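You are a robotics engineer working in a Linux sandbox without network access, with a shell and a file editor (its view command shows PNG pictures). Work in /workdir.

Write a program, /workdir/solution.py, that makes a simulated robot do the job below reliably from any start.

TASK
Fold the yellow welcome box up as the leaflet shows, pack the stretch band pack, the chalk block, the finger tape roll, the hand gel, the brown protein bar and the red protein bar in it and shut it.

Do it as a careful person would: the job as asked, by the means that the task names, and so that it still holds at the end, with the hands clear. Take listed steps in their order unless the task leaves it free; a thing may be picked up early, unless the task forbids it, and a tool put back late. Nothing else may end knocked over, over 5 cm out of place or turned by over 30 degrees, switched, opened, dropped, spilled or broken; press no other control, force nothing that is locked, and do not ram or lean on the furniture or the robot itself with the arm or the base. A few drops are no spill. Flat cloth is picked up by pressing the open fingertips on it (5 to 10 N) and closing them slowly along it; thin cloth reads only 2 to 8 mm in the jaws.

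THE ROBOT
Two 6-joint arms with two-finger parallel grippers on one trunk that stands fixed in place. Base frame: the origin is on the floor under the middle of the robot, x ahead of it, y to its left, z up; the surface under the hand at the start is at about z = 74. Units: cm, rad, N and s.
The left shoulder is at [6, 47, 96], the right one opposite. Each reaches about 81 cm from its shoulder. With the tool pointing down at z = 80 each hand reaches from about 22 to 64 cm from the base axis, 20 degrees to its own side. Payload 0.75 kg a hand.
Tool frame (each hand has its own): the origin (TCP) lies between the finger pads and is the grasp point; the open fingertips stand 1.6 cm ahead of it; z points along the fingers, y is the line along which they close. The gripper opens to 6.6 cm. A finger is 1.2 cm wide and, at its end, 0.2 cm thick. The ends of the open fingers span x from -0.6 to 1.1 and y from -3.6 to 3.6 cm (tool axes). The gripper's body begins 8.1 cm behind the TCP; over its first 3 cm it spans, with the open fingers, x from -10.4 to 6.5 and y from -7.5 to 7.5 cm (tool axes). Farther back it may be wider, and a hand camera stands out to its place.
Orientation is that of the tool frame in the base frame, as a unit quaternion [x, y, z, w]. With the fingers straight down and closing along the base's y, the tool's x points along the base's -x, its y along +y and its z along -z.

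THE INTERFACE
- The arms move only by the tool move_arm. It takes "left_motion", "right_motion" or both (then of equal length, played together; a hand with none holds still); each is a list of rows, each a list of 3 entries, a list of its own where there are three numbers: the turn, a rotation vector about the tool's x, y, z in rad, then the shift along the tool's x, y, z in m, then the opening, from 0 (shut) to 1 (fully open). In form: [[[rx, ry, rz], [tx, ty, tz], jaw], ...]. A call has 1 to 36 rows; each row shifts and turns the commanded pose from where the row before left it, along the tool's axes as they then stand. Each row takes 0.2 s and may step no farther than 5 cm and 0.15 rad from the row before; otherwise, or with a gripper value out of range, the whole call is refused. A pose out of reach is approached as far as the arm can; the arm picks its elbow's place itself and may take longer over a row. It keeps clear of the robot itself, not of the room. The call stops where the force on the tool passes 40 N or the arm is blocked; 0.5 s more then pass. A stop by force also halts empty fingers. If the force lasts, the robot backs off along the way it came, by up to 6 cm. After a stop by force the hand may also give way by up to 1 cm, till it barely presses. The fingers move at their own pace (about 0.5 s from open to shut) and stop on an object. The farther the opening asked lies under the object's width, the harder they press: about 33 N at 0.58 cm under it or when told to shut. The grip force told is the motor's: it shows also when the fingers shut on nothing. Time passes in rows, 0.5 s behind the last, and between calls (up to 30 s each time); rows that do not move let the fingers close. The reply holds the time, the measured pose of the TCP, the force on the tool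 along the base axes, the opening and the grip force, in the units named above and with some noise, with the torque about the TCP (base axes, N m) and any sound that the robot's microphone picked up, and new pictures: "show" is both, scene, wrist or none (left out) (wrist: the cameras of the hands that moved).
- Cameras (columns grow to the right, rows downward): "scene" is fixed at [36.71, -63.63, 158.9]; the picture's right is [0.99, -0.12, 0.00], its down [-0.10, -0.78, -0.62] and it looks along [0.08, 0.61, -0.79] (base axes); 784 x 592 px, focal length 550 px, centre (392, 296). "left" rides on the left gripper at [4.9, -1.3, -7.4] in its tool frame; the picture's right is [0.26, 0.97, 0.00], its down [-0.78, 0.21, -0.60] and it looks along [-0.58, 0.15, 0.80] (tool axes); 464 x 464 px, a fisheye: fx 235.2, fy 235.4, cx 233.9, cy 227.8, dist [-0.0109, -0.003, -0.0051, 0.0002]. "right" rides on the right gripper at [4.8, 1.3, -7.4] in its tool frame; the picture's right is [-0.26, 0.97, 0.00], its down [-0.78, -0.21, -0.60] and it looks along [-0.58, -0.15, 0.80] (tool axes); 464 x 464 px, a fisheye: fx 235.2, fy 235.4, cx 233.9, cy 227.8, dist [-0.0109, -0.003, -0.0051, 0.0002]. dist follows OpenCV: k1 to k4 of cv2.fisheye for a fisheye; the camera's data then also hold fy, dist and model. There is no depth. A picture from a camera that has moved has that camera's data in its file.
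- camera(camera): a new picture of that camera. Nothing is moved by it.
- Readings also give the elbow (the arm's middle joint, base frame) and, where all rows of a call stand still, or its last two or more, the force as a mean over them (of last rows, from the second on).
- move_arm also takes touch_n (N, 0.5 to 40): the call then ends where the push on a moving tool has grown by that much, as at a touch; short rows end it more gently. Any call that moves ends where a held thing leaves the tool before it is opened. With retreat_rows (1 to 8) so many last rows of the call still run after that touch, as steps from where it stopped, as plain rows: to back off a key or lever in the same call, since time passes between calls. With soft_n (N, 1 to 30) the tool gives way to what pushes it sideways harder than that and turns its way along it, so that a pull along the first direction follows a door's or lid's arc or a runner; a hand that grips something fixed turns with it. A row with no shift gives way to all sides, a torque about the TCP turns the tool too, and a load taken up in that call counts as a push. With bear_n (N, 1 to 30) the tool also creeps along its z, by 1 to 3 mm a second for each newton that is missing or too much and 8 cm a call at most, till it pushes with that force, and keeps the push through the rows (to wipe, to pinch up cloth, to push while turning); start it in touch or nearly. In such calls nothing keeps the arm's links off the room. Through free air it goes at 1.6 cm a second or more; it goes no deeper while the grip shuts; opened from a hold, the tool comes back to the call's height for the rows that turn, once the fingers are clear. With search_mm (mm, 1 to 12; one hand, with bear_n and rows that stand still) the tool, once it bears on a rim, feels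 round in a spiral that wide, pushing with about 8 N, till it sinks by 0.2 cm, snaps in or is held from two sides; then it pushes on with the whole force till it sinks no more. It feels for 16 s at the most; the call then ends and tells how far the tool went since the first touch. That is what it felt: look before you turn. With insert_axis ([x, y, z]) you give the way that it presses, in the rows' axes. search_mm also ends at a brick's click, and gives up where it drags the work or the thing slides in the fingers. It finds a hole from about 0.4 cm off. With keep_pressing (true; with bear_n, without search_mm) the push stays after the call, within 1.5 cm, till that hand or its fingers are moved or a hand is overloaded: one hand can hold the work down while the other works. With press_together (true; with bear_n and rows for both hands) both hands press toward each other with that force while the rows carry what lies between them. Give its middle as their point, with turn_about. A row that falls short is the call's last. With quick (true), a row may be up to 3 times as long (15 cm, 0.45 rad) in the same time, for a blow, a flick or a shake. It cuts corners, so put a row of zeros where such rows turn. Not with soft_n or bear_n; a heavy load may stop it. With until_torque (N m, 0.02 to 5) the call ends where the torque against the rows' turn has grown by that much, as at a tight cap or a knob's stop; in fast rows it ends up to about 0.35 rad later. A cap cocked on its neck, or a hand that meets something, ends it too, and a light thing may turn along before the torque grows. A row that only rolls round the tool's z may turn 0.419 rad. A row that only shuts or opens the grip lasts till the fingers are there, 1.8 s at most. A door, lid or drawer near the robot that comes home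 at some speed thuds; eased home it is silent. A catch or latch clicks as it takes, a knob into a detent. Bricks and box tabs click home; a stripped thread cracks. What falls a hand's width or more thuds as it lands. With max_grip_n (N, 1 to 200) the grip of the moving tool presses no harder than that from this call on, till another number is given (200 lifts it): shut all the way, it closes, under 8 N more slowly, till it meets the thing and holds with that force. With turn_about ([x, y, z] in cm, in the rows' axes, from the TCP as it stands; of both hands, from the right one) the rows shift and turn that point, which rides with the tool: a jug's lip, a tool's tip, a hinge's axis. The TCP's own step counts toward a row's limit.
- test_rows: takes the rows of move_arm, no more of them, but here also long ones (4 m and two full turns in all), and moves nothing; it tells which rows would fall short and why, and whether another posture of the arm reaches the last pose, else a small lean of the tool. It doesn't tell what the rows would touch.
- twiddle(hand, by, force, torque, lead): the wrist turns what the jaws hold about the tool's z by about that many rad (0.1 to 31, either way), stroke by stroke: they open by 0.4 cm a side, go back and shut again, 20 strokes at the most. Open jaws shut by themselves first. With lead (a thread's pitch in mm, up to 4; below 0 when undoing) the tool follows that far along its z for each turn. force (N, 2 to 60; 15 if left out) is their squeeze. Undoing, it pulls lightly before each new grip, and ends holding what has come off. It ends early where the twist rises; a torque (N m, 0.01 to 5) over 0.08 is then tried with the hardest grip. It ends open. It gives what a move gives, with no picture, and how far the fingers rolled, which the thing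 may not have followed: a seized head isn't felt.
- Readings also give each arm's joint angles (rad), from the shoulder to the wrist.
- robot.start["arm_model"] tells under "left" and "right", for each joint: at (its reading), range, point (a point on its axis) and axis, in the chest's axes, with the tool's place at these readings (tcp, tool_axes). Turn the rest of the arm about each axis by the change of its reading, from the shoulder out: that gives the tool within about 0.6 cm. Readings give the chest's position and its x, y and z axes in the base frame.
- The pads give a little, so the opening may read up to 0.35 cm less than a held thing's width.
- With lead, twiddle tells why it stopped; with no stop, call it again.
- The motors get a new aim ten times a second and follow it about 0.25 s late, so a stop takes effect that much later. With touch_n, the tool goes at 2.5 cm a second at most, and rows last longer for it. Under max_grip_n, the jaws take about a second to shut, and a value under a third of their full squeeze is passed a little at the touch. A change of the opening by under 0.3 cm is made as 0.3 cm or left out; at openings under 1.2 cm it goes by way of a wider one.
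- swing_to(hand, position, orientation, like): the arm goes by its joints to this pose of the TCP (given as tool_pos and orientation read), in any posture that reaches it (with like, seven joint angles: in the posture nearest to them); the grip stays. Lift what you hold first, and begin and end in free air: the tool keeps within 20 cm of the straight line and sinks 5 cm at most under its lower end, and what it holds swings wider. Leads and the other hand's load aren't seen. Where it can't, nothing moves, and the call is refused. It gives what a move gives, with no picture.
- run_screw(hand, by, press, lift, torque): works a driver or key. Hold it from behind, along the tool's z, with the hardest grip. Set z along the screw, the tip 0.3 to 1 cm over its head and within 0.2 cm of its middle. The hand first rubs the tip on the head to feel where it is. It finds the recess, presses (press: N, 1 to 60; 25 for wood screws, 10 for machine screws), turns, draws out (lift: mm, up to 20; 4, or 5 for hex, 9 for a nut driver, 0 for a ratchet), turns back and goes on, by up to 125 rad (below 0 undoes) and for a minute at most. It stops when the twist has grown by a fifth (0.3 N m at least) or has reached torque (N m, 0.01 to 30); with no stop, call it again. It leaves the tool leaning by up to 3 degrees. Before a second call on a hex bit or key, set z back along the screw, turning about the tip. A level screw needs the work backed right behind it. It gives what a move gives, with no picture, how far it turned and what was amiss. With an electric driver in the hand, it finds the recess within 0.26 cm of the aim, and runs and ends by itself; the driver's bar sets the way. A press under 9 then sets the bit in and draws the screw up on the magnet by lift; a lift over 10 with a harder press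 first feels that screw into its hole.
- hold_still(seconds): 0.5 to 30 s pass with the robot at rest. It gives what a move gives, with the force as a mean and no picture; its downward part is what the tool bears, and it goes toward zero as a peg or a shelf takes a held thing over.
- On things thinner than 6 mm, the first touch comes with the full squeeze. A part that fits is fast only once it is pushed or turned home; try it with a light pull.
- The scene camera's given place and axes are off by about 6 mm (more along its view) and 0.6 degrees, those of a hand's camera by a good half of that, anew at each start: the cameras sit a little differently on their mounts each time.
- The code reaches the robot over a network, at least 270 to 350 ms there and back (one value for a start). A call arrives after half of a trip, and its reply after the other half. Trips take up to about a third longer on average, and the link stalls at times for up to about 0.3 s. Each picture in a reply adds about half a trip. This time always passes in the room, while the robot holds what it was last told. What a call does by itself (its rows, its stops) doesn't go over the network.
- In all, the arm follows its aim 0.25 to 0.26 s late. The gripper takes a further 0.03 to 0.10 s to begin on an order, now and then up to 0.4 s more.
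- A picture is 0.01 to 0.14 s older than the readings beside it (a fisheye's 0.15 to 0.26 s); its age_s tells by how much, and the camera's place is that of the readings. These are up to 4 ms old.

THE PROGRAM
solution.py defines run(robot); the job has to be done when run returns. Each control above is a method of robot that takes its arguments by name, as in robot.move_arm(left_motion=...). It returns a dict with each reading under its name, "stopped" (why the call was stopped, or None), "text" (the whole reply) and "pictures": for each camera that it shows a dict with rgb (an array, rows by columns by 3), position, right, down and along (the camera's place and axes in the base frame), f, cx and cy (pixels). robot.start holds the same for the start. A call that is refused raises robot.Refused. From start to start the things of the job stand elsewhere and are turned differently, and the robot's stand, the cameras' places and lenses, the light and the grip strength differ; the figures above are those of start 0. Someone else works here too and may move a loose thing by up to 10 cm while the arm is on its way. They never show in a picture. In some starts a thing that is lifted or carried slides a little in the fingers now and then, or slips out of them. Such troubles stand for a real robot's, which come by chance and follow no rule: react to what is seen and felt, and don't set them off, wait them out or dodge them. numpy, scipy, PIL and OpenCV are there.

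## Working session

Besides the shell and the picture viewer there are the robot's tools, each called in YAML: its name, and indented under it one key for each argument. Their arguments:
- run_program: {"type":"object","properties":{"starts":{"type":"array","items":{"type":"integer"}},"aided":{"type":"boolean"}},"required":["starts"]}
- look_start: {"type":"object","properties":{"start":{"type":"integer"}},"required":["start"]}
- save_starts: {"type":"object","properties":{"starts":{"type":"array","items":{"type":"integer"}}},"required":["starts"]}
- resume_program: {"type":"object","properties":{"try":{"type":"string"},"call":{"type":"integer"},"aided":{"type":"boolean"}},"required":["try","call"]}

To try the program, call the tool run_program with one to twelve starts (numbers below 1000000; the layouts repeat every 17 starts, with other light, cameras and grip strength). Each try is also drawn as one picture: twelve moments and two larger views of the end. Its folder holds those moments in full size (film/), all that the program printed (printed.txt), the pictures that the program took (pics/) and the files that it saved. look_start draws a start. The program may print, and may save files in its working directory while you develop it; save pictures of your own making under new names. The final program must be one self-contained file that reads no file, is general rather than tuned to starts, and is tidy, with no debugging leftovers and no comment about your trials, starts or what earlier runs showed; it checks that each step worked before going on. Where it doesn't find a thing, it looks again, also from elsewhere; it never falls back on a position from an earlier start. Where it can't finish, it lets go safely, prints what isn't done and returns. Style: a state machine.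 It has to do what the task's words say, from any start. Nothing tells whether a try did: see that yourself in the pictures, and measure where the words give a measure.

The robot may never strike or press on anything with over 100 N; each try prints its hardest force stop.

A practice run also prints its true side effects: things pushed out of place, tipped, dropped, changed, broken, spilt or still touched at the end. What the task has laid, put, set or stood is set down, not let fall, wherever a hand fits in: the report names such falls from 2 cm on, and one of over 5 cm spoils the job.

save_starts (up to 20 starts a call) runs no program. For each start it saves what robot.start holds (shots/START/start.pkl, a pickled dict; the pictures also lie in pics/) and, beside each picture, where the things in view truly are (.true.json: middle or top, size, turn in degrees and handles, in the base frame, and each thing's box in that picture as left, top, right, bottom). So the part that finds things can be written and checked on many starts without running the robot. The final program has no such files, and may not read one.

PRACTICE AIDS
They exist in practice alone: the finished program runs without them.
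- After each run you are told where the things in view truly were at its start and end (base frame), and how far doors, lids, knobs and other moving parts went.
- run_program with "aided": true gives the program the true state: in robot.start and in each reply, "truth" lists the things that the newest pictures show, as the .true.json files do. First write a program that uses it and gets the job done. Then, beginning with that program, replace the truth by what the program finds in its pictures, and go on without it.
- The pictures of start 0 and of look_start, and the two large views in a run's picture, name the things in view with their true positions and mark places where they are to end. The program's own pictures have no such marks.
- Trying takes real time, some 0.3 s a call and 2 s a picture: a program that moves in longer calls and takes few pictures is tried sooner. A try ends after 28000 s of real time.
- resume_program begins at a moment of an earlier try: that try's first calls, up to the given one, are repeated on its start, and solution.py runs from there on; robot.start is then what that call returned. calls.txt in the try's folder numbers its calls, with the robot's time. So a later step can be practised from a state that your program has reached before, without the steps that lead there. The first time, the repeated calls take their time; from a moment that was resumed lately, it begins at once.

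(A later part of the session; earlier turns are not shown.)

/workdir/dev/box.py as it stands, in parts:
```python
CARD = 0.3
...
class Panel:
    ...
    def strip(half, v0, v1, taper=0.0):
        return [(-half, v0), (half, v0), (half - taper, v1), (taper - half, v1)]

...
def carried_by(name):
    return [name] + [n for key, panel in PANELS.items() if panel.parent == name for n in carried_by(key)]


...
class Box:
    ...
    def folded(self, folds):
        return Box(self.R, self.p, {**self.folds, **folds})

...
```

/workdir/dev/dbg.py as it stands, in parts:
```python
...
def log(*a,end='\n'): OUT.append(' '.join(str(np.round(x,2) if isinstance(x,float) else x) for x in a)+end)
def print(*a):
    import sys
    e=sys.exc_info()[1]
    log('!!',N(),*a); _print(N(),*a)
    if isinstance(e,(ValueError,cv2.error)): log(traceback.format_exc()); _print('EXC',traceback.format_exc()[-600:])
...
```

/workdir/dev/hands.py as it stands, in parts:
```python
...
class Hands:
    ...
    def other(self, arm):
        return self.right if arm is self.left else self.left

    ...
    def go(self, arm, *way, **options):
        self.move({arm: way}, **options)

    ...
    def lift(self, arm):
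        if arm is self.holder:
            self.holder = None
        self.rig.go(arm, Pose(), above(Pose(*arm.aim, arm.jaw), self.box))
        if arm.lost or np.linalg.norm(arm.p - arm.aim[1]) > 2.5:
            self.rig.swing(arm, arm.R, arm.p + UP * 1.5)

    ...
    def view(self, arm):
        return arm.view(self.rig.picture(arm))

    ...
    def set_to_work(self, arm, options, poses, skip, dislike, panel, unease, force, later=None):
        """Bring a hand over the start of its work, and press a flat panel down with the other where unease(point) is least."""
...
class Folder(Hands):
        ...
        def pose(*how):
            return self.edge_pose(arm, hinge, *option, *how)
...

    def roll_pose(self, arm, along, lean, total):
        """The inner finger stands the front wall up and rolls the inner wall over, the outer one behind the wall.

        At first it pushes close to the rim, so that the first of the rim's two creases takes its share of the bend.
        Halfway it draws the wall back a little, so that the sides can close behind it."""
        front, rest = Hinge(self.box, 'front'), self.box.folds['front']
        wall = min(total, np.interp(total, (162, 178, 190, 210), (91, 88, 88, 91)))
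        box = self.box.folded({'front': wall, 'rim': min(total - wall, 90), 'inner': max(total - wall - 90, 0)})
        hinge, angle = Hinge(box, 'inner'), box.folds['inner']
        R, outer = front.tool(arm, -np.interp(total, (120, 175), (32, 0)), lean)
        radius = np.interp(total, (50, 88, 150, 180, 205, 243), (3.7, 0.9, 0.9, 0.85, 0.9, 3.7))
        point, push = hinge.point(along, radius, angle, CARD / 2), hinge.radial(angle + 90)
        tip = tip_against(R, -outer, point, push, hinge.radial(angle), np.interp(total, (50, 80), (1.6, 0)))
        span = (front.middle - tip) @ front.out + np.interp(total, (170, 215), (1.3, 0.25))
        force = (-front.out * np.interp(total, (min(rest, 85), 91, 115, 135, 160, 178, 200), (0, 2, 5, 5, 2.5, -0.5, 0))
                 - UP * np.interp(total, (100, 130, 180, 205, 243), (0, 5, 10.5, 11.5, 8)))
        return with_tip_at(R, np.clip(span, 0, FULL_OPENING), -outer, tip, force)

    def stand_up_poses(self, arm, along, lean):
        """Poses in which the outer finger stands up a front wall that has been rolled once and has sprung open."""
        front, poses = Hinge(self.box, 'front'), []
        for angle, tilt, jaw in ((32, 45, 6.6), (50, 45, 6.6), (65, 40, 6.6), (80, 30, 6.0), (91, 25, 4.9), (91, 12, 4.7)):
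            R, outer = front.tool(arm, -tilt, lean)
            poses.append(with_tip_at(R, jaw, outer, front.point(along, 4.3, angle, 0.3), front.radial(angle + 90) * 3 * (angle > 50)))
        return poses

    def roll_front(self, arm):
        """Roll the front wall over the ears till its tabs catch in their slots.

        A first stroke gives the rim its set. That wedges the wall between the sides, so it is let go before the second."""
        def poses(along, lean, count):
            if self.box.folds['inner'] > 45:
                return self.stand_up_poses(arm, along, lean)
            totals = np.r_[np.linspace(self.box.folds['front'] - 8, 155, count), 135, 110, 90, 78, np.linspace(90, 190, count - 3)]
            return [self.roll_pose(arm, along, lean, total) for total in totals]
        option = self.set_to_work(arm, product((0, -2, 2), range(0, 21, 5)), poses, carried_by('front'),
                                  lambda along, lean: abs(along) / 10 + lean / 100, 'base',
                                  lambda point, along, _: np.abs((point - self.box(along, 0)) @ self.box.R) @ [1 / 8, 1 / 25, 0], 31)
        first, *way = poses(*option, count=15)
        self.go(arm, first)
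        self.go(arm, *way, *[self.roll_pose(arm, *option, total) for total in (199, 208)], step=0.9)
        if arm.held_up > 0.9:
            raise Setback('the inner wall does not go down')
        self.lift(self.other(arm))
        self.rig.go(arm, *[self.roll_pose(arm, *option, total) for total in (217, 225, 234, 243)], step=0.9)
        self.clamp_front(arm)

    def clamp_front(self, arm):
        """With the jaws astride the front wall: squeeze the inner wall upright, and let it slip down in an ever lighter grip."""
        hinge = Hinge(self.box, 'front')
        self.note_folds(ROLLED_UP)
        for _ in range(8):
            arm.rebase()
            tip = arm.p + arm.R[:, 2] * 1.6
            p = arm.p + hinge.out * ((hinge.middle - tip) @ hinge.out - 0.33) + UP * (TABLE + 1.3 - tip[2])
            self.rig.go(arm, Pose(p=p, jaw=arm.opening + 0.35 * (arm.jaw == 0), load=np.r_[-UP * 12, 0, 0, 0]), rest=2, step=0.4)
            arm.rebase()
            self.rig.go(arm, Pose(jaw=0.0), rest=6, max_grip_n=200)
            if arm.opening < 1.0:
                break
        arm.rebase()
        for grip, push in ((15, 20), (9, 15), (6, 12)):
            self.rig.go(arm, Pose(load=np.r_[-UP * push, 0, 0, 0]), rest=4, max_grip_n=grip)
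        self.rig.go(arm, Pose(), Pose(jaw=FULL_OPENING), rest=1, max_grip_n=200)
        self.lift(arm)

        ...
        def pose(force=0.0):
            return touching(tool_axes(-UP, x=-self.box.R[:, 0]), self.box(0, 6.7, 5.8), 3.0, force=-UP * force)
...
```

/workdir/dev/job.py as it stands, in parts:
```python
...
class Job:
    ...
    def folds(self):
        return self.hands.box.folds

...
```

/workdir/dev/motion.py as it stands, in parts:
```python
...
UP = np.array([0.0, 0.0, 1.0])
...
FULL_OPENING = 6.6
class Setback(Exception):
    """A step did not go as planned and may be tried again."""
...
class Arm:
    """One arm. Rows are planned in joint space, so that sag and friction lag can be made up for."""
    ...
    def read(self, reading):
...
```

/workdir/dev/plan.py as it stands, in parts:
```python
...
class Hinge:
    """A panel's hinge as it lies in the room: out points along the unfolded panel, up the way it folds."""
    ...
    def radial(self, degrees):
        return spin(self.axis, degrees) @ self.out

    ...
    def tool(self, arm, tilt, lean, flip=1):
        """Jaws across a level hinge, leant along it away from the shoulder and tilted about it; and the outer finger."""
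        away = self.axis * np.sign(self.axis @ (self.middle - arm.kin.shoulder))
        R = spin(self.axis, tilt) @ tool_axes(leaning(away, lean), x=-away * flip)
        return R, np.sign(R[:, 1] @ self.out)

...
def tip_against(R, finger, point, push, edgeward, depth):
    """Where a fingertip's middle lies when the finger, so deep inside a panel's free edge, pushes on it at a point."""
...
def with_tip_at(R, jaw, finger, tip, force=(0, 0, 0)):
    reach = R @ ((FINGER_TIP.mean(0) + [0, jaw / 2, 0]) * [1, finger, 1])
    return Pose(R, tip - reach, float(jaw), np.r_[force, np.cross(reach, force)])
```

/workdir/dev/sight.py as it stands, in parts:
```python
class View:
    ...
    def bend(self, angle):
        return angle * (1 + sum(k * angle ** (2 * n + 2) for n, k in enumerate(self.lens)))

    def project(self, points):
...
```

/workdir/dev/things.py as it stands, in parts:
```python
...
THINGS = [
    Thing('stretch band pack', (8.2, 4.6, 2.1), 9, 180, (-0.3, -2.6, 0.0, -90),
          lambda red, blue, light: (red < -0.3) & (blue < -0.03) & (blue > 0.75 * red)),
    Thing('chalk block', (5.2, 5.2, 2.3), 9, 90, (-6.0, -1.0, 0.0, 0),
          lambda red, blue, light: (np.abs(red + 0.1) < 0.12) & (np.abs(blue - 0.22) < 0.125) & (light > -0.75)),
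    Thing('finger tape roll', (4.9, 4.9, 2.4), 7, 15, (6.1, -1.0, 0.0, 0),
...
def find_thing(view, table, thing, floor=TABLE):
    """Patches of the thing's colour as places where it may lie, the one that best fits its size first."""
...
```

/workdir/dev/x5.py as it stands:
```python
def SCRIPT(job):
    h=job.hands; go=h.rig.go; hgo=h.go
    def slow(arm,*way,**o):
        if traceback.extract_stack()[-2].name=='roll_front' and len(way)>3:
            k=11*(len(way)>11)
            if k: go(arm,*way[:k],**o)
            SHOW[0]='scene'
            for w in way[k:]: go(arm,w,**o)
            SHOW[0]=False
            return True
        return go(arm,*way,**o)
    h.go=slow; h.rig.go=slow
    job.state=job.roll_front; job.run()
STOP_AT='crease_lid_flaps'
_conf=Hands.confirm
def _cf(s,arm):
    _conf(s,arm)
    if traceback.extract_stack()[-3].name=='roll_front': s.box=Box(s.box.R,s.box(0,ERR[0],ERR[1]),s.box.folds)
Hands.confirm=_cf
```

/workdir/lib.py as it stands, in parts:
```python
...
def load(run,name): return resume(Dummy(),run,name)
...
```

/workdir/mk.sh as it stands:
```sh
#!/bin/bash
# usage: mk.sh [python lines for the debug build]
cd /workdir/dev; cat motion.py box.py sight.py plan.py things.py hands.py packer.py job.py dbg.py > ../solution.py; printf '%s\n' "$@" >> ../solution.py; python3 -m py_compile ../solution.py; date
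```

```bash
cd /workdir && cp dev/hands.py dev/hands_old10.py && python3 - <<'E'
s=open('dev/hands.py').read()
a=s.index("    def roll_pose("); b=s.index("    def stand_up_poses(")
s=s[:a]+'''    def roll_pose(self, arm, along, lean, total, firm=False):
        """The inner finger stands the front wall up and rolls the inner wall over, the outer one behind the wall.

        It pushes close to the rim, so that the first of the rim's two creases takes its share of the bend.
        Unless the stroke is a firm one, it draws the wall back a little halfway, so that the ears spring clear."""
        front, rest = Hinge(self.box, 'front'), self.box.folds['front']
        wall = min(total, 91 if firm else np.interp(total, (162, 178, 190, 210), (91, 88, 88, 91)))
        box = self.box.folded({'front': wall, 'rim': min(total - wall, 90), 'inner': max(total - wall - 90, 0)})
        hinge, angle = Hinge(box, 'inner'), box.folds['inner']
        R, outer = front.tool(arm, -np.interp(total, (120, 175), (32, 0)), lean)
        radius = np.interp(total, (50, 88, 205, 243), (3.7, 0.9, 0.9, 3.7))
        point, push = hinge.point(along, radius, angle, CARD / 2), hinge.radial(angle + 90)
        tip = tip_against(R, -outer, point, push, hinge.radial(angle), np.interp(total, (50, 80), (1.6, 0)))
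        span = (front.middle - tip) @ front.out + np.interp(total, (170, 215), (1.3, 0.25))
        thrust = np.interp(min(total, 135) if firm else total, (min(rest, 85), 91, 115, 135, 160, 178, 200), (0, 2, 5, 5, 2.5, -0.5, 0))
        force = -front.out * thrust - UP * np.interp(total, (100, 130, 180, 205, 243), (0, 5, 10.5, 11.5, 8))
        return with_tip_at(R, np.clip(span, 0, FULL_OPENING), -outer, tip, force)

'''+s[b:]
a=s.index("    def roll_front("); b=s.index("    def clamp_front(")
s=s[:a]+'''    def roll_front(self, arm):
        """Roll the front wall over the ears till its tabs catch in their slots.

        A first, firm stroke gives the rim its set. That pushes the ears in, so the wall is let go before the second."""
        sprung = self.box.folds['inner'] > 45

        def poses(along, lean, count):
            if sprung:
                return self.stand_up_poses(arm, along, lean)
            return [self.roll_pose(arm, along, lean, total) for total in np.linspace(self.box.folds['front'] - 8, 92, count)]

        def stroke(totals, lag=0.0, firm=False):
            return [pose._replace(p=pose.p - UP * lag) for pose in (self.roll_pose(arm, *option, total, firm) for total in totals)]
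        option = self.set_to_work(arm, product((0, -2, 2), range(0, 21, 5)),
                                  lambda *option, count: poses(*option, count) + [self.roll_pose(arm, *option, 190)],
                                  carried_by('front'), lambda along, lean: abs(along) / 10 + lean / 100, 'base',
                                  lambda point, along, _: np.abs((point - self.box(along, 0)) @ self.box.R) @ [1 / 8, 1 / 25, 0], 31)
        first, *way = poses(*option, count=8)
        self.go(arm, first)
        self.go(arm, *way, step=0.9)
        lag = 0.0 if sprung else np.clip(arm.held_up, 0, 0.7)
        if not sprung:
            self.go(arm, *stroke(range(92, 181, 8), lag, firm=True), *stroke((160, 135, 110, 90, 78), lag), step=0.9)
        self.go(arm, *stroke((199, 208) if sprung else np.linspace(90, 208, 14), lag), step=0.9)
        if arm.held_up - lag > 0.9:
            raise Setback('the inner wall does not go down')
        self.lift(self.other(arm))
        self.rig.go(arm, *stroke((217, 225, 234, 243)), step=0.9)
        self.clamp_front(arm)

'''+s[b:]
open('dev/hands.py','w').write(s)
s=open('dev/x5.py').read()
s=s.replace("""            k=11*(len(way)>11)
            if k: go(arm,*way[:k],**o)
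""","""            k=5*(len(way)==7)
            if k: go(arm,*way[:k],**o)
""")
open('dev/x5.py','w').write(s)
E
cat > rl.sh <<'E'
#!/bin/bash
# roll steps: v/z error, front, ear, inner, rim
sed -n '/MARK roll_front/,$p' runs/$1*/dbg.txt | grep -v choose | python3 -c "
import sys,re
o=[]
for l in sys.stdin:
    m=re.search(r'^#(\d+).* l d \[\s*(\S+)\s+(\S+)\s+(\S+)\s*\] F \[\s*(\S+)\s+(\S+)\s+(\S+)\s*\].* T (.*)',l)
    g=lambda k:(re.findall(r' %s=(-?\d+)'%k,l) or ['-'])[0]
    if m: o.append('%s %+.1f %+.1f F%s,%s f%s e%s r%s i%s'%(m[1],float(m[3]),float(m[4]),m[6][:-1],m[7][:-1],g('front'),g('ffe'),g('rim'),g('inner')))
    elif ' V ' in l: o.append('V%s f%s r%s i%s'%(l[:4],g('front'),g('rim'),g('inner')))
    elif l[:2] in('!!','==') or 'heard' in l: o.append(l.strip()[-50:])
for i in range(0,len(o),4): print(' | '.join(o[i:i+4]))
"
E
chmod +x rl.sh; ./mk.sh "RESUME=('096_start147','roll_front')" "TRIES=1" "ERR=(-0.4,0.15)" "$(cat dev/x5.py)"
```

```text
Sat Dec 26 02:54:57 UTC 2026
```

resume_program:
  try: "096_start147"
  call: 159
  aided: true

```text
start 147: the program ran to its end; ended at 560 s after 62 calls; force stops 1, the hardest at 41 N; side effects: none; picture: runs/104_start147/film.png
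truly, at the start (base frame, cm): yellow welcome box middle [41.0, -3.5, 74.1], turned 167.0 degrees; stretch band pack middle [49.1, 32.9, 75.0], turned 14.0 degrees; yellow welcome box inside top [41.0, -3.7, 74.3], turned 167.0 degrees; chalk block middle [47.5, 22.2, 75.1], turned -65.0 degrees; finger tape roll middle [59.7, 35.1, 75.2], turned -83.0 degrees; hand gel middle [57.9, 25.6, 75.0], turned 10.0 degrees; brown protein bar middle [33.8, 22.7, 74.9], turned 10.0 degrees; red protein bar middle [34.6, 33.3, 74.9], turned 13.0 degrees; yellow welcome box right side middle [28.0, -0.4, 74.1], turned to 0.0 degrees (shut 90.0, open 0.0); yellow welcome box right front ear middle [30.6, 10.6, 74.1], turned to -0.0 degrees (shut 90.0, open 0.0); yellow welcome box right back ear middle [25.4, -11.3, 74.1], turned to 0.0 degrees (shut 90.0, open 0.0); yellow welcome box front wall middle [43.7, 7.6, 74.1], turned to -0.0 degrees (shut 90.0, open 0.0); yellow welcome box wall top middle [44.4, 10.6, 74.1], turned to -0.0 degrees (shut 90.0, open 0.0); yellow welcome box back wall middle [38.4, -14.6, 74.1], turned to -0.0 degrees (shut 90.0, open 0.0); yellow welcome box inner wall middle [45.1, 13.6, 74.1], turned to -0.0 degrees (shut 90.0, open 0.0); yellow welcome box right lid wing middle [23.7, -22.7, 74.1], turned to 0.0 degrees (shut 90.0, open 0.0)
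truly, at the end (base frame, cm): yellow welcome box middle [41.8, -7.2, 74.1], turned -170.0 degrees; stretch band pack middle [49.1, 32.9, 75.0], turned 14.0 degrees; yellow welcome box inside top [41.9, -7.4, 74.3], turned -170.0 degrees; chalk block middle [47.5, 22.2, 75.1], turned -65.0 degrees; finger tape roll middle [59.7, 35.1, 75.2], turned -83.0 degrees; hand gel middle [57.9, 25.6, 75.0], turned 10.0 degrees; brown protein bar middle [33.8, 22.7, 74.9], turned 10.0 degrees; red protein bar middle [34.6, 33.3, 74.9], turned 13.0 degrees; yellow welcome box right lid wing middle [33.6, -31.7, 74.2], turned to 0.3 degrees (shut 90.0, open 0.0); yellow welcome box right back ear middle [35.5, -16.8, 77.1], turned to 89.3 degrees (shut 90.0, open 0.0); yellow welcome box lid middle [45.7, -29.2, 74.1], turned to 0.0 degrees (shut 90.0, open 0.0); yellow welcome box lid flap middle [47.5, -39.5, 74.2], turned to 0.3 degrees (shut 90.0, open 0.0); yellow welcome box back wall middle [43.8, -18.5, 74.1], turned to -0.0 degrees (shut 90.0, open 0.0); star collar middle [45.5, 46.0, 74.9], turned -56.0 degrees; dumbbell bar middle [36.5, 52.0, 76.1], turned 89.0 degrees; yellow welcome box right side middle [31.2, -9.1, 76.9], turned to 86.5 degrees (shut 90.0, open 0.0)
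truly, parts that move: yellow welcome box right side turns from 90 (shut) to 0 (open) degrees: 0 at the start, 0 to 90.3 on the way, 86.5 at the end; yellow welcome box right front ear turns from 90 (shut) to 0 (open) degrees: -0 at the start, -0 to 107.2 on the way, 87.4 at the end; yellow welcome box right back ear turns from 90 (shut) to 0 (open) degrees: 0 at the start, 0 to 89.7 on the way, 89.3 at the end; yellow welcome box front wall turns from 90 (shut) to 0 (open) degrees: -0 at the start, -0 to 91.3 on the way, 52.4 at the end; yellow welcome box wall top turns from 90 (shut) to 0 (open) degrees: -0 at the start, -0 to 88.5 on the way, 51.4 at the end; yellow welcome box back wall turns from 90 (shut) to 0 (open) degrees: -0 at the start, -0 to 0.2 on the way, -0 at the end; yellow welcome box inner wall turns from 90 (shut) to 0 (open) degrees: -0 at the start, -0 to 42 on the way, 21.1 at the end; yellow welcome box right lid wing turns from 90 (shut) to 0 (open) degrees: 0 at the start, 0 to 0.3 on the way, 0.3 at the end
#206 STOP stopped in row 3 (left hand): the force on the tool passed its limit at 41 N (the readings are from after the stop); the commanded
#218 roll_front: the front wall springs open again
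#220 Not done: the box is not folded up; the stretch band pack is not packed; the chalk block is not packed; the finger tape roll is not packed; the hand gel is not packed; the brown protein bar is not packed; the red protein bar is not packed; the lid is not shut
```

```bash
cd /workdir && ./rl.sh 104
```

```text
== MARK roll_front #159 t=447 | V#165 f- r1 i19 | 168 -0.1 +0.3 F8,2 f80 e89 r3 i22 | 169 -0.2 +0.4 F7,3 f89 e89 r3 i22
170 -0.4 +0.8 F3,5 f90 e90 r3 i22 | 171 -0.4 +0.7 F8,4 f90 e90 r6 i25 | 172 -0.3 +0.6 F9,5 f90 e90 r8 i29 | 173 -0.4 +0.6 F9,7 f90 e91 r10 i33
174 -0.3 +0.6 F8,8 f91 e94 r12 i36 | 175 -0.3 +0.5 F10,9 f91 e98 r15 i41 | 176 -0.3 +0.5 F9,10 f91 e99 r21 i42 | 177 -0.3 +0.4 F8,9 f91 e101 r30 i42
178 -0.4 +0.4 F8,10 f91 e101 r37 i42 | 179 -0.3 +0.2 F8,9 f91 e101 r48 i42 | 180 -0.3 +0.2 F8,12 f91 e101 r54 i42 | 181 -0.3 +0.4 F12,15 f91 e101 r55 i42
182 -0.1 +0.1 F-5,4 f89 e92 r54 i36 | 183 -0.3 +0.2 F-5,0 f87 e89 r42 i29 | 184 -0.4 +0.4 F-5,-2 f85 e89 r34 i24 | 185 -0.4 +0.4 F-4,-2 f80 e89 r33 i24
186 -0.2 +0.3 F-6,-3 f65 e89 r30 i22 | 187 -0.4 +0.7 F6,5 f73 e89 r40 i28 | 188 -0.5 +0.7 F5,5 f76 e89 r39 i27 | 189 -0.5 +0.6 F6,3 f78 e89 r40 i27
190 -0.4 +0.7 F5,6 f79 e89 r40 i28 | 191 -0.5 +0.8 F6,7 f79 e89 r43 i28 | 192 -0.6 +0.7 F5,8 f80 e89 r47 i29 | 193 -0.5 +0.6 F4,10 f78 e89 r52 i31
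194 -0.4 +0.5 F5,11 f76 e89 r57 i33 | 195 +0.1 +0.3 F6,11 f70 e89 r69 i34 | 196 -0.0 +0.2 F5,13 f70 e90 r70 i38 | 197 +0.2 +0.2 F6,16 f70 e89 r74 i37
198 +0.3 +0.3 F7,18 f70 e89 r78 i33 | 199 +0.3 +0.5 F8,20 f71 e91 r83 i28 | 200 +0.4 +0.7 F9,21 f74 e93 r86 i23 | 202 +0.4 +0.9 F10,21 f77 e96 r87 i19
203 -0.1 +1.6 F8,23 f81 e101 r87 i18 | 204 -0.5 +2.5 F4,27 f86 e107 r88 i14 | 205 -0.8 +3.3 F3,35 f89 e110 r88 i10 | e readings are from after the stop); the commanded
V#218 f52 r51 i21 | #218 roll_front: the front wall springs open again | == MARK give_up #220 t=556 | red protein bar is not packed; the lid is not shut
```

```bash
cd /workdir && python3 - <<'E'
s=open('dev/hands.py').read()
a=s.index("    def roll_pose("); b=s.index("    def stand_up_poses(")
s=s[:a]+'''    def roll_pose(self, arm, along, lean, total, thrust):
        """The inner finger stands the front wall up and rolls the inner wall over, the outer one behind the wall.

        It pushes close to the rim, so that the first of the rim's two creases takes its share of the bend."""
        front, rest = Hinge(self.box, 'front'), self.box.folds['front']
        wall = min(total, 90)
        box = self.box.folded({'front': wall, 'rim': min(total - wall, 90), 'inner': max(total - wall - 90, 0)})
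        hinge, angle = Hinge(box, 'inner'), box.folds['inner']
        R, outer = front.tool(arm, -np.interp(total, (120, 175), (32, 0)), lean)
        radius = np.interp(total, (50, 85, 130, 205, 243), (3.7, 0.3, 0.9, 0.9, 3.7))
        point, push = hinge.point(along, radius, angle, CARD / 2), hinge.radial(angle + 90)
        tip = tip_against(R, -outer, point, push, hinge.radial(angle), np.interp(total, (50, 80), (1.6, 0)))
        span = (front.middle - tip) @ front.out + np.interp(total, (170, 215), (1.3, 0.25))
        force = (-front.out * thrust * np.interp(total, (min(rest, 85), 91, 115), (0, 0.4, 1))
                 - UP * np.interp(total, (100, 130, 180, 205, 243), (0, 5, 10.5, 11.5, 8)))
        return with_tip_at(R, np.clip(span, 0, FULL_OPENING), -outer, tip, force)

'''+s[b:]
a=s.index("    def roll_front("); b=s.index("    def clamp_front(")
s=s[:a]+'''    def roll_front(self, arm):
        """Roll the front wall over the ears till its tabs catch in their slots.

        A first, firm stroke gives the rim its set. That pushes the ears in, so the hand eases off before it goes on."""
        def poses(along, lean, count):
            if self.box.folds['inner'] > 45:
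                return self.stand_up_poses(arm, along, lean)
            return ([self.roll_pose(arm, along, lean, total, 5) for total in np.linspace(self.box.folds['front'] - 8, 180, count)]
                    + [self.roll_pose(arm, along, lean, *how) for how in ((160, 0), (140, -1), (155, 1), (170, 1), (185, 1))])
        option = self.set_to_work(arm, product((0, -2, 2), range(0, 21, 5)), poses, carried_by('front'),
                                  lambda along, lean: abs(along) / 10 + lean / 100, 'base',
                                  lambda point, along, _: np.abs((point - self.box(along, 0)) @ self.box.R) @ [1 / 8, 1 / 25, 0], 31)
        first, *way = poses(*option, count=20)
        self.go(arm, first)
        self.go(arm, *way, *[self.roll_pose(arm, *option, total, 1) for total in (197, 208)], step=0.9)
        if arm.held_up > 0.9:
            raise Setback('the inner wall does not go down')
        self.lift(self.other(arm))
        self.rig.go(arm, *[self.roll_pose(arm, *option, total, 0) for total in (217, 225, 234, 243)], step=0.9)
        self.clamp_front(arm)

'''+s[b:]
open('dev/hands.py','w').write(s)
s=open('dev/x5.py').read()
s=s.replace("k=5*(len(way)==7)","k=6*(len(way)>11)")
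open('dev/x5.py','w').write(s)
E
./mk.sh "RESUME=('096_start147','roll_front')" "TRIES=1" "ERR=(-0.4,0.15)" "$(cat dev/x5.py)"
```

```text
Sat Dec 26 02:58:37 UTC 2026
```

resume_program:
  try: "096_start147"
  call: 159
  aided: true

```text
start 147: the program ran to its end; ended at 546 s after 51 calls; force stops 0; side effects: none; picture: runs/105_start147/film.png
truly, at the start (base frame, cm): yellow welcome box middle [41.0, -3.5, 74.1], turned 167.0 degrees; stretch band pack middle [49.1, 32.9, 75.0], turned 14.0 degrees; yellow welcome box inside top [41.0, -3.7, 74.3], turned 167.0 degrees; chalk block middle [47.5, 22.2, 75.1], turned -65.0 degrees; finger tape roll middle [59.7, 35.1, 75.2], turned -83.0 degrees; hand gel middle [57.9, 25.6, 75.0], turned 10.0 degrees; brown protein bar middle [33.8, 22.7, 74.9], turned 10.0 degrees; red protein bar middle [34.6, 33.3, 74.9], turned 13.0 degrees; yellow welcome box right side middle [28.0, -0.4, 74.1], turned to 0.0 degrees (shut 90.0, open 0.0); yellow welcome box right front ear middle [30.6, 10.6, 74.1], turned to -0.0 degrees (shut 90.0, open 0.0); yellow welcome box right back ear middle [25.4, -11.3, 74.1], turned to 0.0 degrees (shut 90.0, open 0.0); yellow welcome box front wall middle [43.7, 7.6, 74.1], turned to -0.0 degrees (shut 90.0, open 0.0); yellow welcome box wall top middle [44.4, 10.6, 74.1], turned to -0.0 degrees (shut 90.0, open 0.0); yellow welcome box back wall middle [38.4, -14.6, 74.1], turned to -0.0 degrees (shut 90.0, open 0.0); yellow welcome box inner wall middle [45.1, 13.6, 74.1], turned to -0.0 degrees (shut 90.0, open 0.0); yellow welcome box right lid wing middle [23.7, -22.7, 74.1], turned to 0.0 degrees (shut 90.0, open 0.0)
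truly, at the end (base frame, cm): yellow welcome box middle [40.3, -5.0, 74.2], turned -167.0 degrees; stretch band pack middle [49.1, 32.9, 75.0], turned 14.0 degrees; chalk block middle [47.5, 22.2, 75.1], turned -65.0 degrees; finger tape roll middle [59.7, 35.1, 75.2], turned -83.0 degrees; hand gel middle [57.9, 25.6, 75.0], turned 10.0 degrees; brown protein bar middle [33.8, 22.7, 74.9], turned 10.0 degrees; red protein bar middle [34.6, 33.3, 74.9], turned 13.0 degrees; yellow welcome box wall top middle [38.3, 3.2, 79.7], turned to 84.8 degrees (shut 90.0, open 0.0); yellow welcome box inner wall middle [38.4, 2.8, 77.0], turned to 94.4 degrees (shut 90.0, open 0.0); yellow welcome box front wall middle [38.3, 3.5, 76.9], turned to 89.5 degrees (shut 90.0, open 0.0); yellow welcome box left side middle [50.7, -2.5, 76.9], turned to 89.3 degrees (shut 90.0, open 0.0); yellow welcome box right side middle [29.9, -7.4, 76.9], turned to 89.6 degrees (shut 90.0, open 0.0); yellow welcome box right back ear middle [34.7, -14.9, 76.9], turned to 88.9 degrees (shut 90.0, open 0.0); yellow welcome box left back ear middle [49.7, -11.4, 76.9], turned to 87.9 degrees (shut 90.0, open 0.0); yellow welcome box right lid wing middle [33.5, -29.9, 74.2], turned to 0.3 degrees (shut 90.0, open 0.0); yellow welcome box back wall middle [42.9, -16.1, 74.2], turned to -0.0 degrees (shut 90.0, open 0.0)
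truly, parts that move: yellow welcome box right side turns from 90 (shut) to 0 (open) degrees: 0 at the start, 0 to 90.3 on the way, 89.6 at the end; yellow welcome box right front ear turns from 90 (shut) to 0 (open) degrees: -0 at the start, -0 to 125.9 on the way, 89.6 at the end; yellow welcome box right back ear turns from 90 (shut) to 0 (open) degrees: 0 at the start, 0 to 89.7 on the way, 88.9 at the end; yellow welcome box front wall turns from 90 (shut) to 0 (open) degrees: -0 at the start, -0 to 92.4 on the way, 89.5 at the end; yellow welcome box wall top turns from 90 (shut) to 0 (open) degrees: -0 at the start, -0 to 98.2 on the way, 84.8 at the end; yellow welcome box back wall turns from 90 (shut) to 0 (open) degrees: -0 at the start, -0 to 1 on the way, -0 at the end; yellow welcome box inner wall turns from 90 (shut) to 0 (open) degrees: -0 at the start, -0 to 109.4 on the way, 94.4 at the end; yellow welcome box right lid wing turns from 90 (shut) to 0 (open) degrees: 0 at the start, 0 to 0.3 on the way, 0.3 at the end
```

```bash
cd /workdir && ./rl.sh 105; ./mk.sh "RESUME=('101_start132','roll_front')" "TRIES=1" "ERR=(0.35,-0.15)" "$(cat dev/x5.py)"
```

```text
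== MARK roll_front #159 t=447 | V#165 f- r1 i19 | 168 -0.1 +0.4 F8,3 f86 e89 r3 i22 | 169 -0.2 +0.4 F8,2 f90 e90 r3 i22
170 -0.1 +0.2 F7,1 f90 e90 r4 i22 | 171 -0.0 +0.1 F9,1 f90 e90 r6 i23 | 172 +0.0 +0.1 F11,4 f90 e91 r6 i24 | 173 +0.1 +0.1 F11,5 f91 e96 r9 i28
174 +0.2 +0.0 F10,7 f91 e103 r12 i32 | 175 +0.2 +0.0 F13,10 f92 e107 r14 i35 | 176 +0.1 +0.2 F12,9 f92 e111 r19 i37 | 177 +0.1 +0.2 F12,10 f92 e114 r27 i37
178 -0.0 +0.1 F12,9 f92 e115 r41 i37 | 179 -0.1 -0.0 F11,10 f92 e115 r51 i37 | 180 -0.1 +0.1 F13,14 f92 e116 r56 i35 | 181 +0.1 -0.0 F-7,5 f89 e92 r48 i31
182 +0.3 -0.2 F-5,2 f85 e89 r42 i28 | 183 +0.1 -0.0 F5,9 f90 e93 r44 i27 | 184 +0.1 -0.0 F7,11 f91 e96 r55 i31 | 185 +0.0 +0.1 F7,12 f91 e97 r61 i34
186 -0.0 +0.3 F7,14 f91 e97 r62 i34 | 187 +0.1 +0.6 F9,18 f91 e97 r63 i34 | 189 +0.1 +1.0 F12,21 f91 e96 r66 i36 | 190 +0.1 +1.5 F13,24 f91 e96 r68 i39
191 -0.3 +0.7 F-4,11 f90 e92 r98 i45 | 192 +0.2 -0.5 F-2,6 f90 e91 r98 i53 | V#202 f90 r77 i102 | == MARK lock_front #202 t=532
V#204 f90 r77 i102 | #208 heard: click, click | == MARK crease_lid_flaps #210 t=546
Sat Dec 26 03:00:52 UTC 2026
```

resume_program:
  try: "101_start132"
  call: 189
  aided: true

```text
start 132: the program ran to its end; ended at 574 s after 43 calls; force stops 0; side effects: none; picture: runs/106_start132/film.png
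truly, at the start (base frame, cm): yellow welcome box middle [40.7, -0.6, 74.1], turned -170.0 degrees; stretch band pack middle [47.5, 32.7, 75.0], turned -12.0 degrees; yellow welcome box inside top [40.7, -0.8, 74.3], turned -170.0 degrees; chalk block middle [47.0, 25.0, 75.1], turned -93.0 degrees; finger tape roll middle [56.8, 32.7, 75.2], turned -96.0 degrees; hand gel middle [59.8, 21.4, 75.0], turned -12.0 degrees; brown protein bar middle [33.4, 25.0, 74.9], turned 11.0 degrees; red protein bar middle [33.7, 34.6, 74.9], turned 9.0 degrees; yellow welcome box right side middle [27.4, -2.9, 74.1], turned to 0.0 degrees (shut 90.0, open 0.0); yellow welcome box right front ear middle [25.5, 8.2, 74.1], turned to -0.0 degrees (shut 90.0, open 0.0); star collar middle [45.5, 46.0, 74.9], turned -56.0 degrees; dumbbell bar middle [36.5, 52.0, 76.1], turned 89.0 degrees; small yellow plate middle [56.5, 40.5, 78.6], turned 0.0 degrees; medium green plate middle [56.5, 44.9, 79.6], turned 0.0 degrees; yellow welcome box right back ear middle [29.4, -14.0, 74.1], turned to 0.0 degrees (shut 90.0, open 0.0); yellow welcome box front wall middle [38.7, 10.7, 74.1], turned to -0.0 degrees (shut 90.0, open 0.0)
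truly, at the end (base frame, cm): yellow welcome box middle [40.3, -4.1, 74.1], turned -169.0 degrees; stretch band pack middle [47.5, 32.7, 75.0], turned -12.0 degrees; yellow welcome box inside top [40.4, -4.3, 74.3], turned -169.0 degrees; chalk block middle [47.0, 25.0, 75.1], turned -93.0 degrees; finger tape roll middle [56.8, 32.7, 75.2], turned -96.0 degrees; hand gel middle [59.8, 21.4, 75.0], turned -12.0 degrees; brown protein bar middle [33.4, 25.0, 74.9], turned 11.0 degrees; red protein bar middle [33.7, 34.6, 74.9], turned 9.0 degrees; yellow welcome box wall top middle [38.8, 4.1, 79.7], turned to 79.9 degrees (shut 90.0, open 0.0); yellow welcome box inner wall middle [38.9, 3.7, 77.1], turned to 99.2 degrees (shut 90.0, open 0.0); yellow welcome box front wall middle [38.7, 4.4, 76.9], turned to 89.6 degrees (shut 90.0, open 0.0); yellow welcome box left side middle [50.8, -2.1, 76.9], turned to 89.8 degrees (shut 90.0, open 0.0); yellow welcome box right side middle [29.9, -6.1, 76.9], turned to 89.9 degrees (shut 90.0, open 0.0); yellow welcome box left back ear middle [49.5, -10.9, 76.9], turned to 88.3 degrees (shut 90.0, open 0.0); yellow welcome box right back ear middle [34.3, -13.8, 76.9], turned to 89.1 degrees (shut 90.0, open 0.0); yellow welcome box back wall middle [42.4, -15.3, 74.2], turned to 0.0 degrees (shut 90.0, open 0.0)
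truly, parts that move: yellow welcome box right side turns from 90 (shut) to 0 (open) degrees: 0 at the start, 0 to 90.1 on the way, 89.9 at the end; yellow welcome box right front ear turns from 90 (shut) to 0 (open) degrees: -0 at the start, -0 to 113.1 on the way, 89.6 at the end; yellow welcome box right back ear turns from 90 (shut) to 0 (open) degrees: 0 at the start, 0 to 90.1 on the way, 89.1 at the end; yellow welcome box front wall turns from 90 (shut) to 0 (open) degrees: -0 at the start, -0 to 91.3 on the way, 89.6 at the end; yellow welcome box back wall turns from 90 (shut) to 0 (open) degrees: 0.2 at the start, 0 to 0.8 on the way, 0 at the end; yellow welcome box left back ear turns from 90 (shut) to 0 (open) degrees: 89.3 at the start, 88.3 to 89.3 on the way, 88.3 at the end; yellow welcome box inner wall turns from 90 (shut) to 0 (open) degrees: 13.3 at the start, 13.3 to 109 on the way, 99.2 at the end; yellow welcome box left front ear turns from 90 (shut) to 0 (open) degrees: 89.7 at the start, 89.6 to 113.2 on the way, 89.6 at the end
```

```bash
cd /workdir && ./rl.sh 106
```

```text
== MARK roll_front #189 t=495 | V#195 f41 r5 i13 | 198 -0.1 +0.2 F8,3 f84 e90 r6 i14 | 199 -0.2 +0.1 F6,3 f88 e90 r6 i14
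200 -0.2 +0.1 F6,3 f89 e90 r6 i14 | 201 -0.2 -0.1 F8,3 f90 e90 r6 i14 | 202 -0.1 -0.1 F12,6 f90 e91 r9 i14 | 203 +0.1 -0.1 F14,9 f91 e94 r11 i14
204 +0.2 -0.1 F14,10 f91 e103 r13 i14 | 205 +0.3 +0.1 F17,13 f91 e109 r14 i14 | 206 +0.3 +0.2 F18,16 f91 e111 r17 i15 | 207 +0.3 +0.4 F20,19 f91 e113 r22 i16
208 +0.1 +0.4 F16,16 f91 e113 r44 i16 | 209 +0.0 +0.3 F15,15 f91 e113 r64 i16 | 210 +0.0 +0.4 F14,17 f91 e112 r76 i16 | 211 +0.1 +0.1 F-5,7 f90 e91 r60 i16
212 +0.4 -0.2 F-4,4 f85 e90 r55 i15 | 213 +0.1 +0.1 F5,10 f90 e90 r54 i15 | 214 +0.1 +0.2 F8,14 f90 e90 r69 i15 | 215 +0.1 +0.5 F9,19 f90 e90 r75 i15
216 +0.2 +0.5 F11,20 f90 e90 r84 i15 | 217 +0.1 +0.7 F13,20 f90 e90 r92 i15 | 219 +0.1 +1.1 F12,23 f90 e90 r98 i16 | 220 -0.6 +0.9 F-2,16 f90 e90 r99 i32
221 -0.2 -0.1 F-2,9 f90 e90 r98 i46 | 222 +0.2 -0.6 F-1,8 f90 e90 r98 i57 | #227 heard: click, click | V#232 f90 r80 i99
== MARK lock_front #232 t=574 | == MARK crease_lid_flaps #232 t=574
```

```bash
cd /workdir && python3 - <<'E'
s=open('dev/hands.py').read()
s=s.replace("((160, 0), (140, -1), (155, 1), (170, 1), (185, 1))","((160, 0), (140, -1), (155, 0.4), (170, 0.4), (185, 0.4))")
s=s.replace("self.roll_pose(arm, *option, total, 1) for total in (197, 208)","self.roll_pose(arm, *option, total, 0.4) for total in (197, 208)")
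s=s.replace("""        if arm.held_up > 0.9:
            raise Setback('the inner wall does not go down')""","""        if arm.held_up > 1.3:
            raise Setback('the inner wall does not go down')""")
open('dev/hands.py','w').write(s)
E
cat dev/things.py; cat lib.py | head -30; cat pk.sh; ./pk.sh 096_start151 | tail -32 | cut -c1-150
```

```text
Thing = namedtuple('Thing', 'name size squeeze symmetry slot looks')
Lying = namedtuple('Lying', 'p heading misfit', defaults=(0.0,))
LAYER = 2.3
THINGS = [
    Thing('stretch band pack', (8.2, 4.6, 2.1), 9, 180, (-0.3, -2.6, 0.0, -90),
          lambda red, blue, light: (red < -0.3) & (blue < -0.03) & (blue > 0.75 * red)),
    Thing('chalk block', (5.2, 5.2, 2.3), 9, 90, (-6.0, -1.0, 0.0, 0),
          lambda red, blue, light: (np.abs(red + 0.1) < 0.12) & (np.abs(blue - 0.22) < 0.125) & (light > -0.75)),
    Thing('finger tape roll', (4.9, 4.9, 2.4), 7, 15, (6.1, -1.0, 0.0, 0),
          lambda red, blue, light: (red < -0.15) & (blue > 0.3 - 0.2 * red)),
    Thing('hand gel', (5.7, 3.3, 2.0), 7, 180, (-0.3, -2.2, LAYER, -90),
          lambda red, blue, light: (red < -0.28) & (blue > 0.0) & (blue < 0.15 - 0.2 * red)),
    Thing('brown protein bar', (9.8, 3.1, 1.8), 4, 180, (-5.9, -1.2, LAYER, -90),
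          lambda red, blue, light: (red > 0.11) & (red < 0.55) & (np.abs(blue + 0.08) < 0.25) & (light < -0.45)),
    Thing('red protein bar', (9.8, 3.1, 1.8), 4, 180, (5.7, -1.2, LAYER, -90),
          lambda red, blue, light: (red > 0.4) & (blue > 0.1))]


def find_thing(view, table, thing, floor=TABLE):
    """Patches of the thing's colour as places where it may lie, the one that best fits its size first."""
    mask = (thing.looks(*np.moveaxis(view.tint - table, -1, 0)) & (view.light > 18)).astype(np.uint8)
    mask = cv2.morphologyEx(mask, cv2.MORPH_OPEN, np.ones((3, 3), np.uint8))
    mask = cv2.morphologyEx(mask, cv2.MORPH_CLOSE, np.ones((5, 5), np.uint8))
    found = []
    for contour in cv2.findContours(mask, cv2.RETR_EXTERNAL, cv2.CHAIN_APPROX_NONE)[0]:
        rays = view.rays(contour[:, 0].astype(float))
        if cv2.contourArea(contour) < 60 or rays[:, 2].max() > -0.35:
            continue
        shadows = [cv2.convexHull((view.eye + rays * (z - view.eye[2]) / rays[:, 2:])[:, :2].astype(np.float32))
                   for z in (floor, floor + thing.size[2])]
        area, footprint = cv2.intersectConvexConvex(*shadows)
        if area < 3:
            continue
        centre, sides, heading = cv2.minAreaRect(footprint)
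        full = np.prod(sides) * (np.pi / 4 if thing.symmetry < 90 else 1)
        misfit = abs(max(sides) - thing.size[0]) / 2 + abs(min(sides) - thing.size[1]) + 3 * abs(area / full - 1)
        found.append(Lying(np.array([*centre, floor]), heading + 90 * (sides[1] > sides[0]), misfit))
    return sorted(found, key=lambda lying: lying.misfit)


def cover(mask, view, thing, lying, rim):
    reach = np.array(thing.size) * [0.5, 0.5, 1] + [rim, 0.5, 0]
    corners = (np.array(list(product((-1, 1), (-1, 1), (0, 1)))) * reach) @ spin(UP, lying.heading).T + lying.p
    cv2.fillConvexPoly(mask, cv2.convexHull(view.project(corners).astype(np.int32)), 1)


class Room:
    """What some views show to be free around a thing that is to be picked up."""

    def __init__(self, views, table, box, thing, lying):
        self.views, self.floor, self.bare, self.low = views, lying.p[2], [], []
        for view in views:
            tint = view.tint - table
            card = (view.card > 0.5) & (cv2.dilate(silhouette(view, box, PANELS), np.ones((15, 15), np.uint8)) > 0)
            mask = ((np.abs(tint[..., :2]).max(-1) < 0.13) & (tint[..., 2] > -0.8) | card).astype(np.uint8)
            cover(mask, view, thing, lying, 0.5)
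            self.bare.append(self.distances(mask, 5))
            for other in THINGS:
                for seen in find_thing(view, table, other):
                    if seen.misfit < 1.5:
                        cover(mask, view, other, seen, 1.7)
            self.low.append(self.distances(mask, 9))

    @staticmethod
    def distances(mask, speck):
        mask = cv2.morphologyEx(mask, cv2.MORPH_CLOSE, np.ones((speck, speck), np.uint8))
        return cv2.distanceTransform(mask, cv2.DIST_L2, 3) - cv2.distanceTransform(1 - mask, cv2.DIST_L2, 3)

    def clearance(self, maps, points):
        return np.max([np.where(view.shows(view.project(points)), view.sample(distance, view.project(points)[None])[0], -30)
                       * np.linalg.norm(points - view.eye, axis=1) / view.focal[0] for view, distance in zip(self.views, maps)], 0)

    def under(self, body):
        return np.c_[body[:, :2], np.full(len(body), self.floor)]

    def for_fingers(self, body):
        """How much bare table or card there is around the place under each of some balls."""
        return self.clearance(self.bare, self.under(body)) - body[:, 3]

    def for_hand(self, body):
        """How far some balls are from anything that may be taller than the things to pack."""
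        return np.maximum(self.clearance(self.low, self.under(body)), self.clearance(self.low, body[:, :3])) - body[:, 3]


def slot_in(box, thing):
    u, v, z, heading = thing.slot
    return Lying(box(u, v, CARD + z), box.yaw + heading)


def grasp_pose(lying, turn, lean, jaw, shift=0.0):
    """The jaws across a thing, their tips just over what it lies on, leant and shifted along it."""
    ahead = spin(UP, lying.heading + turn) @ U
    R = tool_axes(leaning(ahead, lean), x=-ahead)
    return Pose(R, lying.p + ahead * shift + UP * 0.65 - R @ (FINGER_TIP.mean(0) * [1, 0, 1]), jaw)
import pickle,sys,numpy as np
exec(open('solution.py').read())
class Dummy:
    start={}
    class Refused(Exception): pass
def load(run,name): return resume(Dummy(),run,name)
class Done(Exception): pass
def choose(dislike,*groups):
    v=_choose(dislike,*groups); k=0; sp=[]; team=[]
    for g in groups:
        n=len(g[0].option); team+=[c for c in g if list(c.option)==v[k:k+n]][:1]; k+=n
    raise Done(v,[margins(c.arm,c.poses,c.box,**c.limits) for c in team],[c.spare for c in team],[gap_between(a.body,b.body)-1.5 for a,b in combinations(team,2)])
def probe(h,place,f):
    h.box=flat_box(*place,h.box.folds)
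    t=time.time()
    try: f()
    except Done as d: v,m,sp,g=d.args; return '%.1f'%min(sp+g)+' '+str(v)+' '+' '.join(str(np.round(x,1)) for x in m)+' gap %s %.0fs'%(np.round(g,1),time.time()-t)
    except Setback: return 'none %.0fs'%(time.time()-t)
#!/bin/bash
sed -n '/MARK pack /,/MARK finish/p' runs/$1*/dbg.txt | sed 's/ [fn][bf]e=[-0-9]*//g; s/ [fn]s=[0-9]*//g' | grep -v "^#[0-9]*   V\|tuck_lid\|press_lid\|MARK\|let_go\|op 6.[56][0-9] $" | awk '/put_down|pick_up|straddle|haul/{ if ($0 !~ /F \[[^]]*[0-9][0-9]\.\]/) next } /  I /{ if ($4!="None" && $5!="None" && $0 !~ /None T/) {if (seen[$3 $(NF-1) $(NF-4)]++) next} } {print}' | cut -c1-${2:-150}
#350   I stretc ([48.7, 32.3, 74.0], 173, 0.1) T ([49.1, 32.2, 75.0], -7.0, 0)
#350   choose carry [180, 0, 15, 1.5, np.float64(0.0)] [2.59] 0.3s
#368   P stretc True off [0.1 0.  1.2] yaw 90.0 tilt 0
#370   I chalk  ([47.2, 23.6, 74.0], 103, 0.1) T ([47.5, 23.5, 75.1], -77.0, 0)
#370   choose carry [270, 0, 10, 1.5, 0] [1.29] 0.1s
#388   P chalk  True off [-0.2  0.   1.3] yaw 90.0 tilt 0
#392   I finger ([58.7, 34.8, 74.0], 93, 0.5) T ([59.0, 34.5, 75.2], -85.0, 0)
#392   choose carry [330, 0, 15, 1.5, 0] [1.36] 1.1s
#410   P finger True off [-0.1  0.5  1.4] yaw 28.0 tilt 0
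#412   I hand g ([58.6, 23.8, 74.0], 19, 0.2) T ([59.7, 23.9, 75.0], 19.0, 0)
#412   choose carry [0, 0, 10, 1.5, np.float64(0.0)] [2.85] 0.4s
#430   P hand g True off [-0.1 -0.5  3.3] yaw 89.0 tilt 0
#432   I brown  None T ([33.2, 21.9, 74.9], 8.0, 0)
!! #446 pack: the brown protein bar is not to be seen
#454   I brown  None T ([33.2, 21.9, 74.9], 8.0, 0)
!! #470 pack: the brown protein bar is not to be seen
#478   I brown  None T ([33.2, 21.9, 74.9], 8.0, 0)
!! #494 pack: the brown protein bar is not to be seen
#502   I brown  None T ([33.2, 21.9, 74.9], 8.0, 0)
!! #518 pack: the brown protein bar is not to be seen
#526   I brown  None T ([33.2, 21.9, 74.9], 8.0, 0)
!! #542 pack: the brown protein bar is not to be seen
!! #544 Not done: the brown protein bar is not packed; the red protein bar is not packed; the lid is not shut
```

```bash
cd /workdir && cat t_pick.py | head -30; cat > t_see.py <<'E'
# python3 t_see.py RUN THING calls...
exec(open('lib.py').read())
run,name=sys.argv[1:3]; calls=[int(c) for c in sys.argv[3:]]
L=pickle.load(open('runs/%s/log.pkl'%run,'rb')); th=[t for t in THINGS if t.name.startswith(name)][0]
arm=Arm('left',L[0]); ims=[]
for r in L[1:]:
    if r['n'] in calls and 'left' in r.get('pictures',{}):
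        arm.offset,arm.camera_shift,arm.camera_turn,arm.table_tint=r['cal']['left']; arm.read(r); v=arm.view(r['pictures']['left'])
        t=[t for t in r.get('truth',[]) if t['name']==th.name]
        print(r['n'],[(np.round(l.p,1).tolist(),round(l.heading),round(float(l.misfit),1)) for l in find_thing(v,arm.table_tint,th)[:3]],t and t[0]['centre'])
        m=th.looks(*np.moveaxis(v.tint-arm.table_tint,-1,0))&(v.light>18)
        im=r['pictures']['left']['rgb'].copy(); o=im.copy(); o[m]=(255,0,255); ims.append(np.vstack([im,o]))
        if t:
            px=v.project(np.array([t[0]['centre']])+[0,0,0.9])[0].astype(int)
            if 0<px.min() and px.max()<460: print('   tint',(v.tint-arm.table_tint)[px[1]-4:px[1]+5,px[0]-4:px[0]+5].mean((0,1)),px)
cv2.imwrite('v/a.png',np.hstack(ims)[...,::-1])
E
grep -n "pictures" /dev/null; python3 t_see.py 096_start151 brown 429 430 431 432 433 434
```

```text
import sys,glob
exec(open('lib.py').read())
def plates(body):
    # true gap to the plates (discs in the x-z plane)
    g=9
    for y,z,r,t in((40.5,78.6,3.95,.55),(44.9,79.6,4.95,.65),(49.3,80.3,5.75,.7)):
        d=np.hypot((np.hypot(body[:,0]-56.5,body[:,2]-z)-r).clip(0),(np.abs(body[:,1]-y)-t).clip(0))-body[:,3]; g=min(g,d.min())
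    return g
def choose(dislike,*groups):
    v=_choose(dislike,*groups); raise Done(v,[c for c in groups[0] if list(c.option)==v][0])
for d in sorted(sum([glob.glob('runs/'+a+'*') for a in sys.argv[1:]],[])):
    L=pickle.load(open(d+'/log.pkl','rb')); M=pickle.load(open(d+'/marks.pkl','rb')); over={}; out=[]
    old=[l.split('carry')[1].replace('np.float64','').split(']')[0] for l in open(d+'/dbg.txt') if 'choose carry' in l]
    for k in [k for k in M if k.startswith('pack')][:6]:
        job=restore(Dummy(),M[k]); h=job.hands; h.overviews=over
        if len(h.packed)!=len(out): break
        pics=iter([r for r in L[1:] if r['n']>M[k]['call'] and 'left' in r.get('pictures',{})])
        def vd(arm,*a):
            r=next(pics); arm.read(r); return arm.view(r['pictures']['left'])
        h.view_down=vd; thing=THINGS[len(h.packed)]
        try:
            lying,views=h.seek(h.left,thing); t0=time.time(); h.carry(h.left,thing,lying,views)
        except Done as e:
            v,c=e.args; off=np.r_[np.array(TRUTH[thing.name]['centre'])[:2]-lying.p[:2],0,0] if thing.name in TRUTH else 0
            out.append('%s h%d f%d l%d p%.1f s%.0f g%.1f'%(thing.name[:2],(v[0]+lying.heading+180)%360-180,v[1],v[2],v[3],v[4],plates(balls(h.left,c.poses[:1])[0]+off)))
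        except Setback as e: out.append(str(e))
    _print(d[5:],' | '.join(o.replace(' f0','').replace(' p1.5','').replace(' s0','').replace(' g9.0','') for o in out))
#0 430 [] [33.2, 21.9, 74.9]
#0 432 [([29.5, 21.4, 74.0], 7, 3.2), ([36.0, 22.3, 74.0], 9, 4.1)] [33.2, 21.9, 74.9]
#0    tint [-0.06  0.18  0.25] [245 115]
#0 434 [] [33.2, 21.9, 74.9]
```

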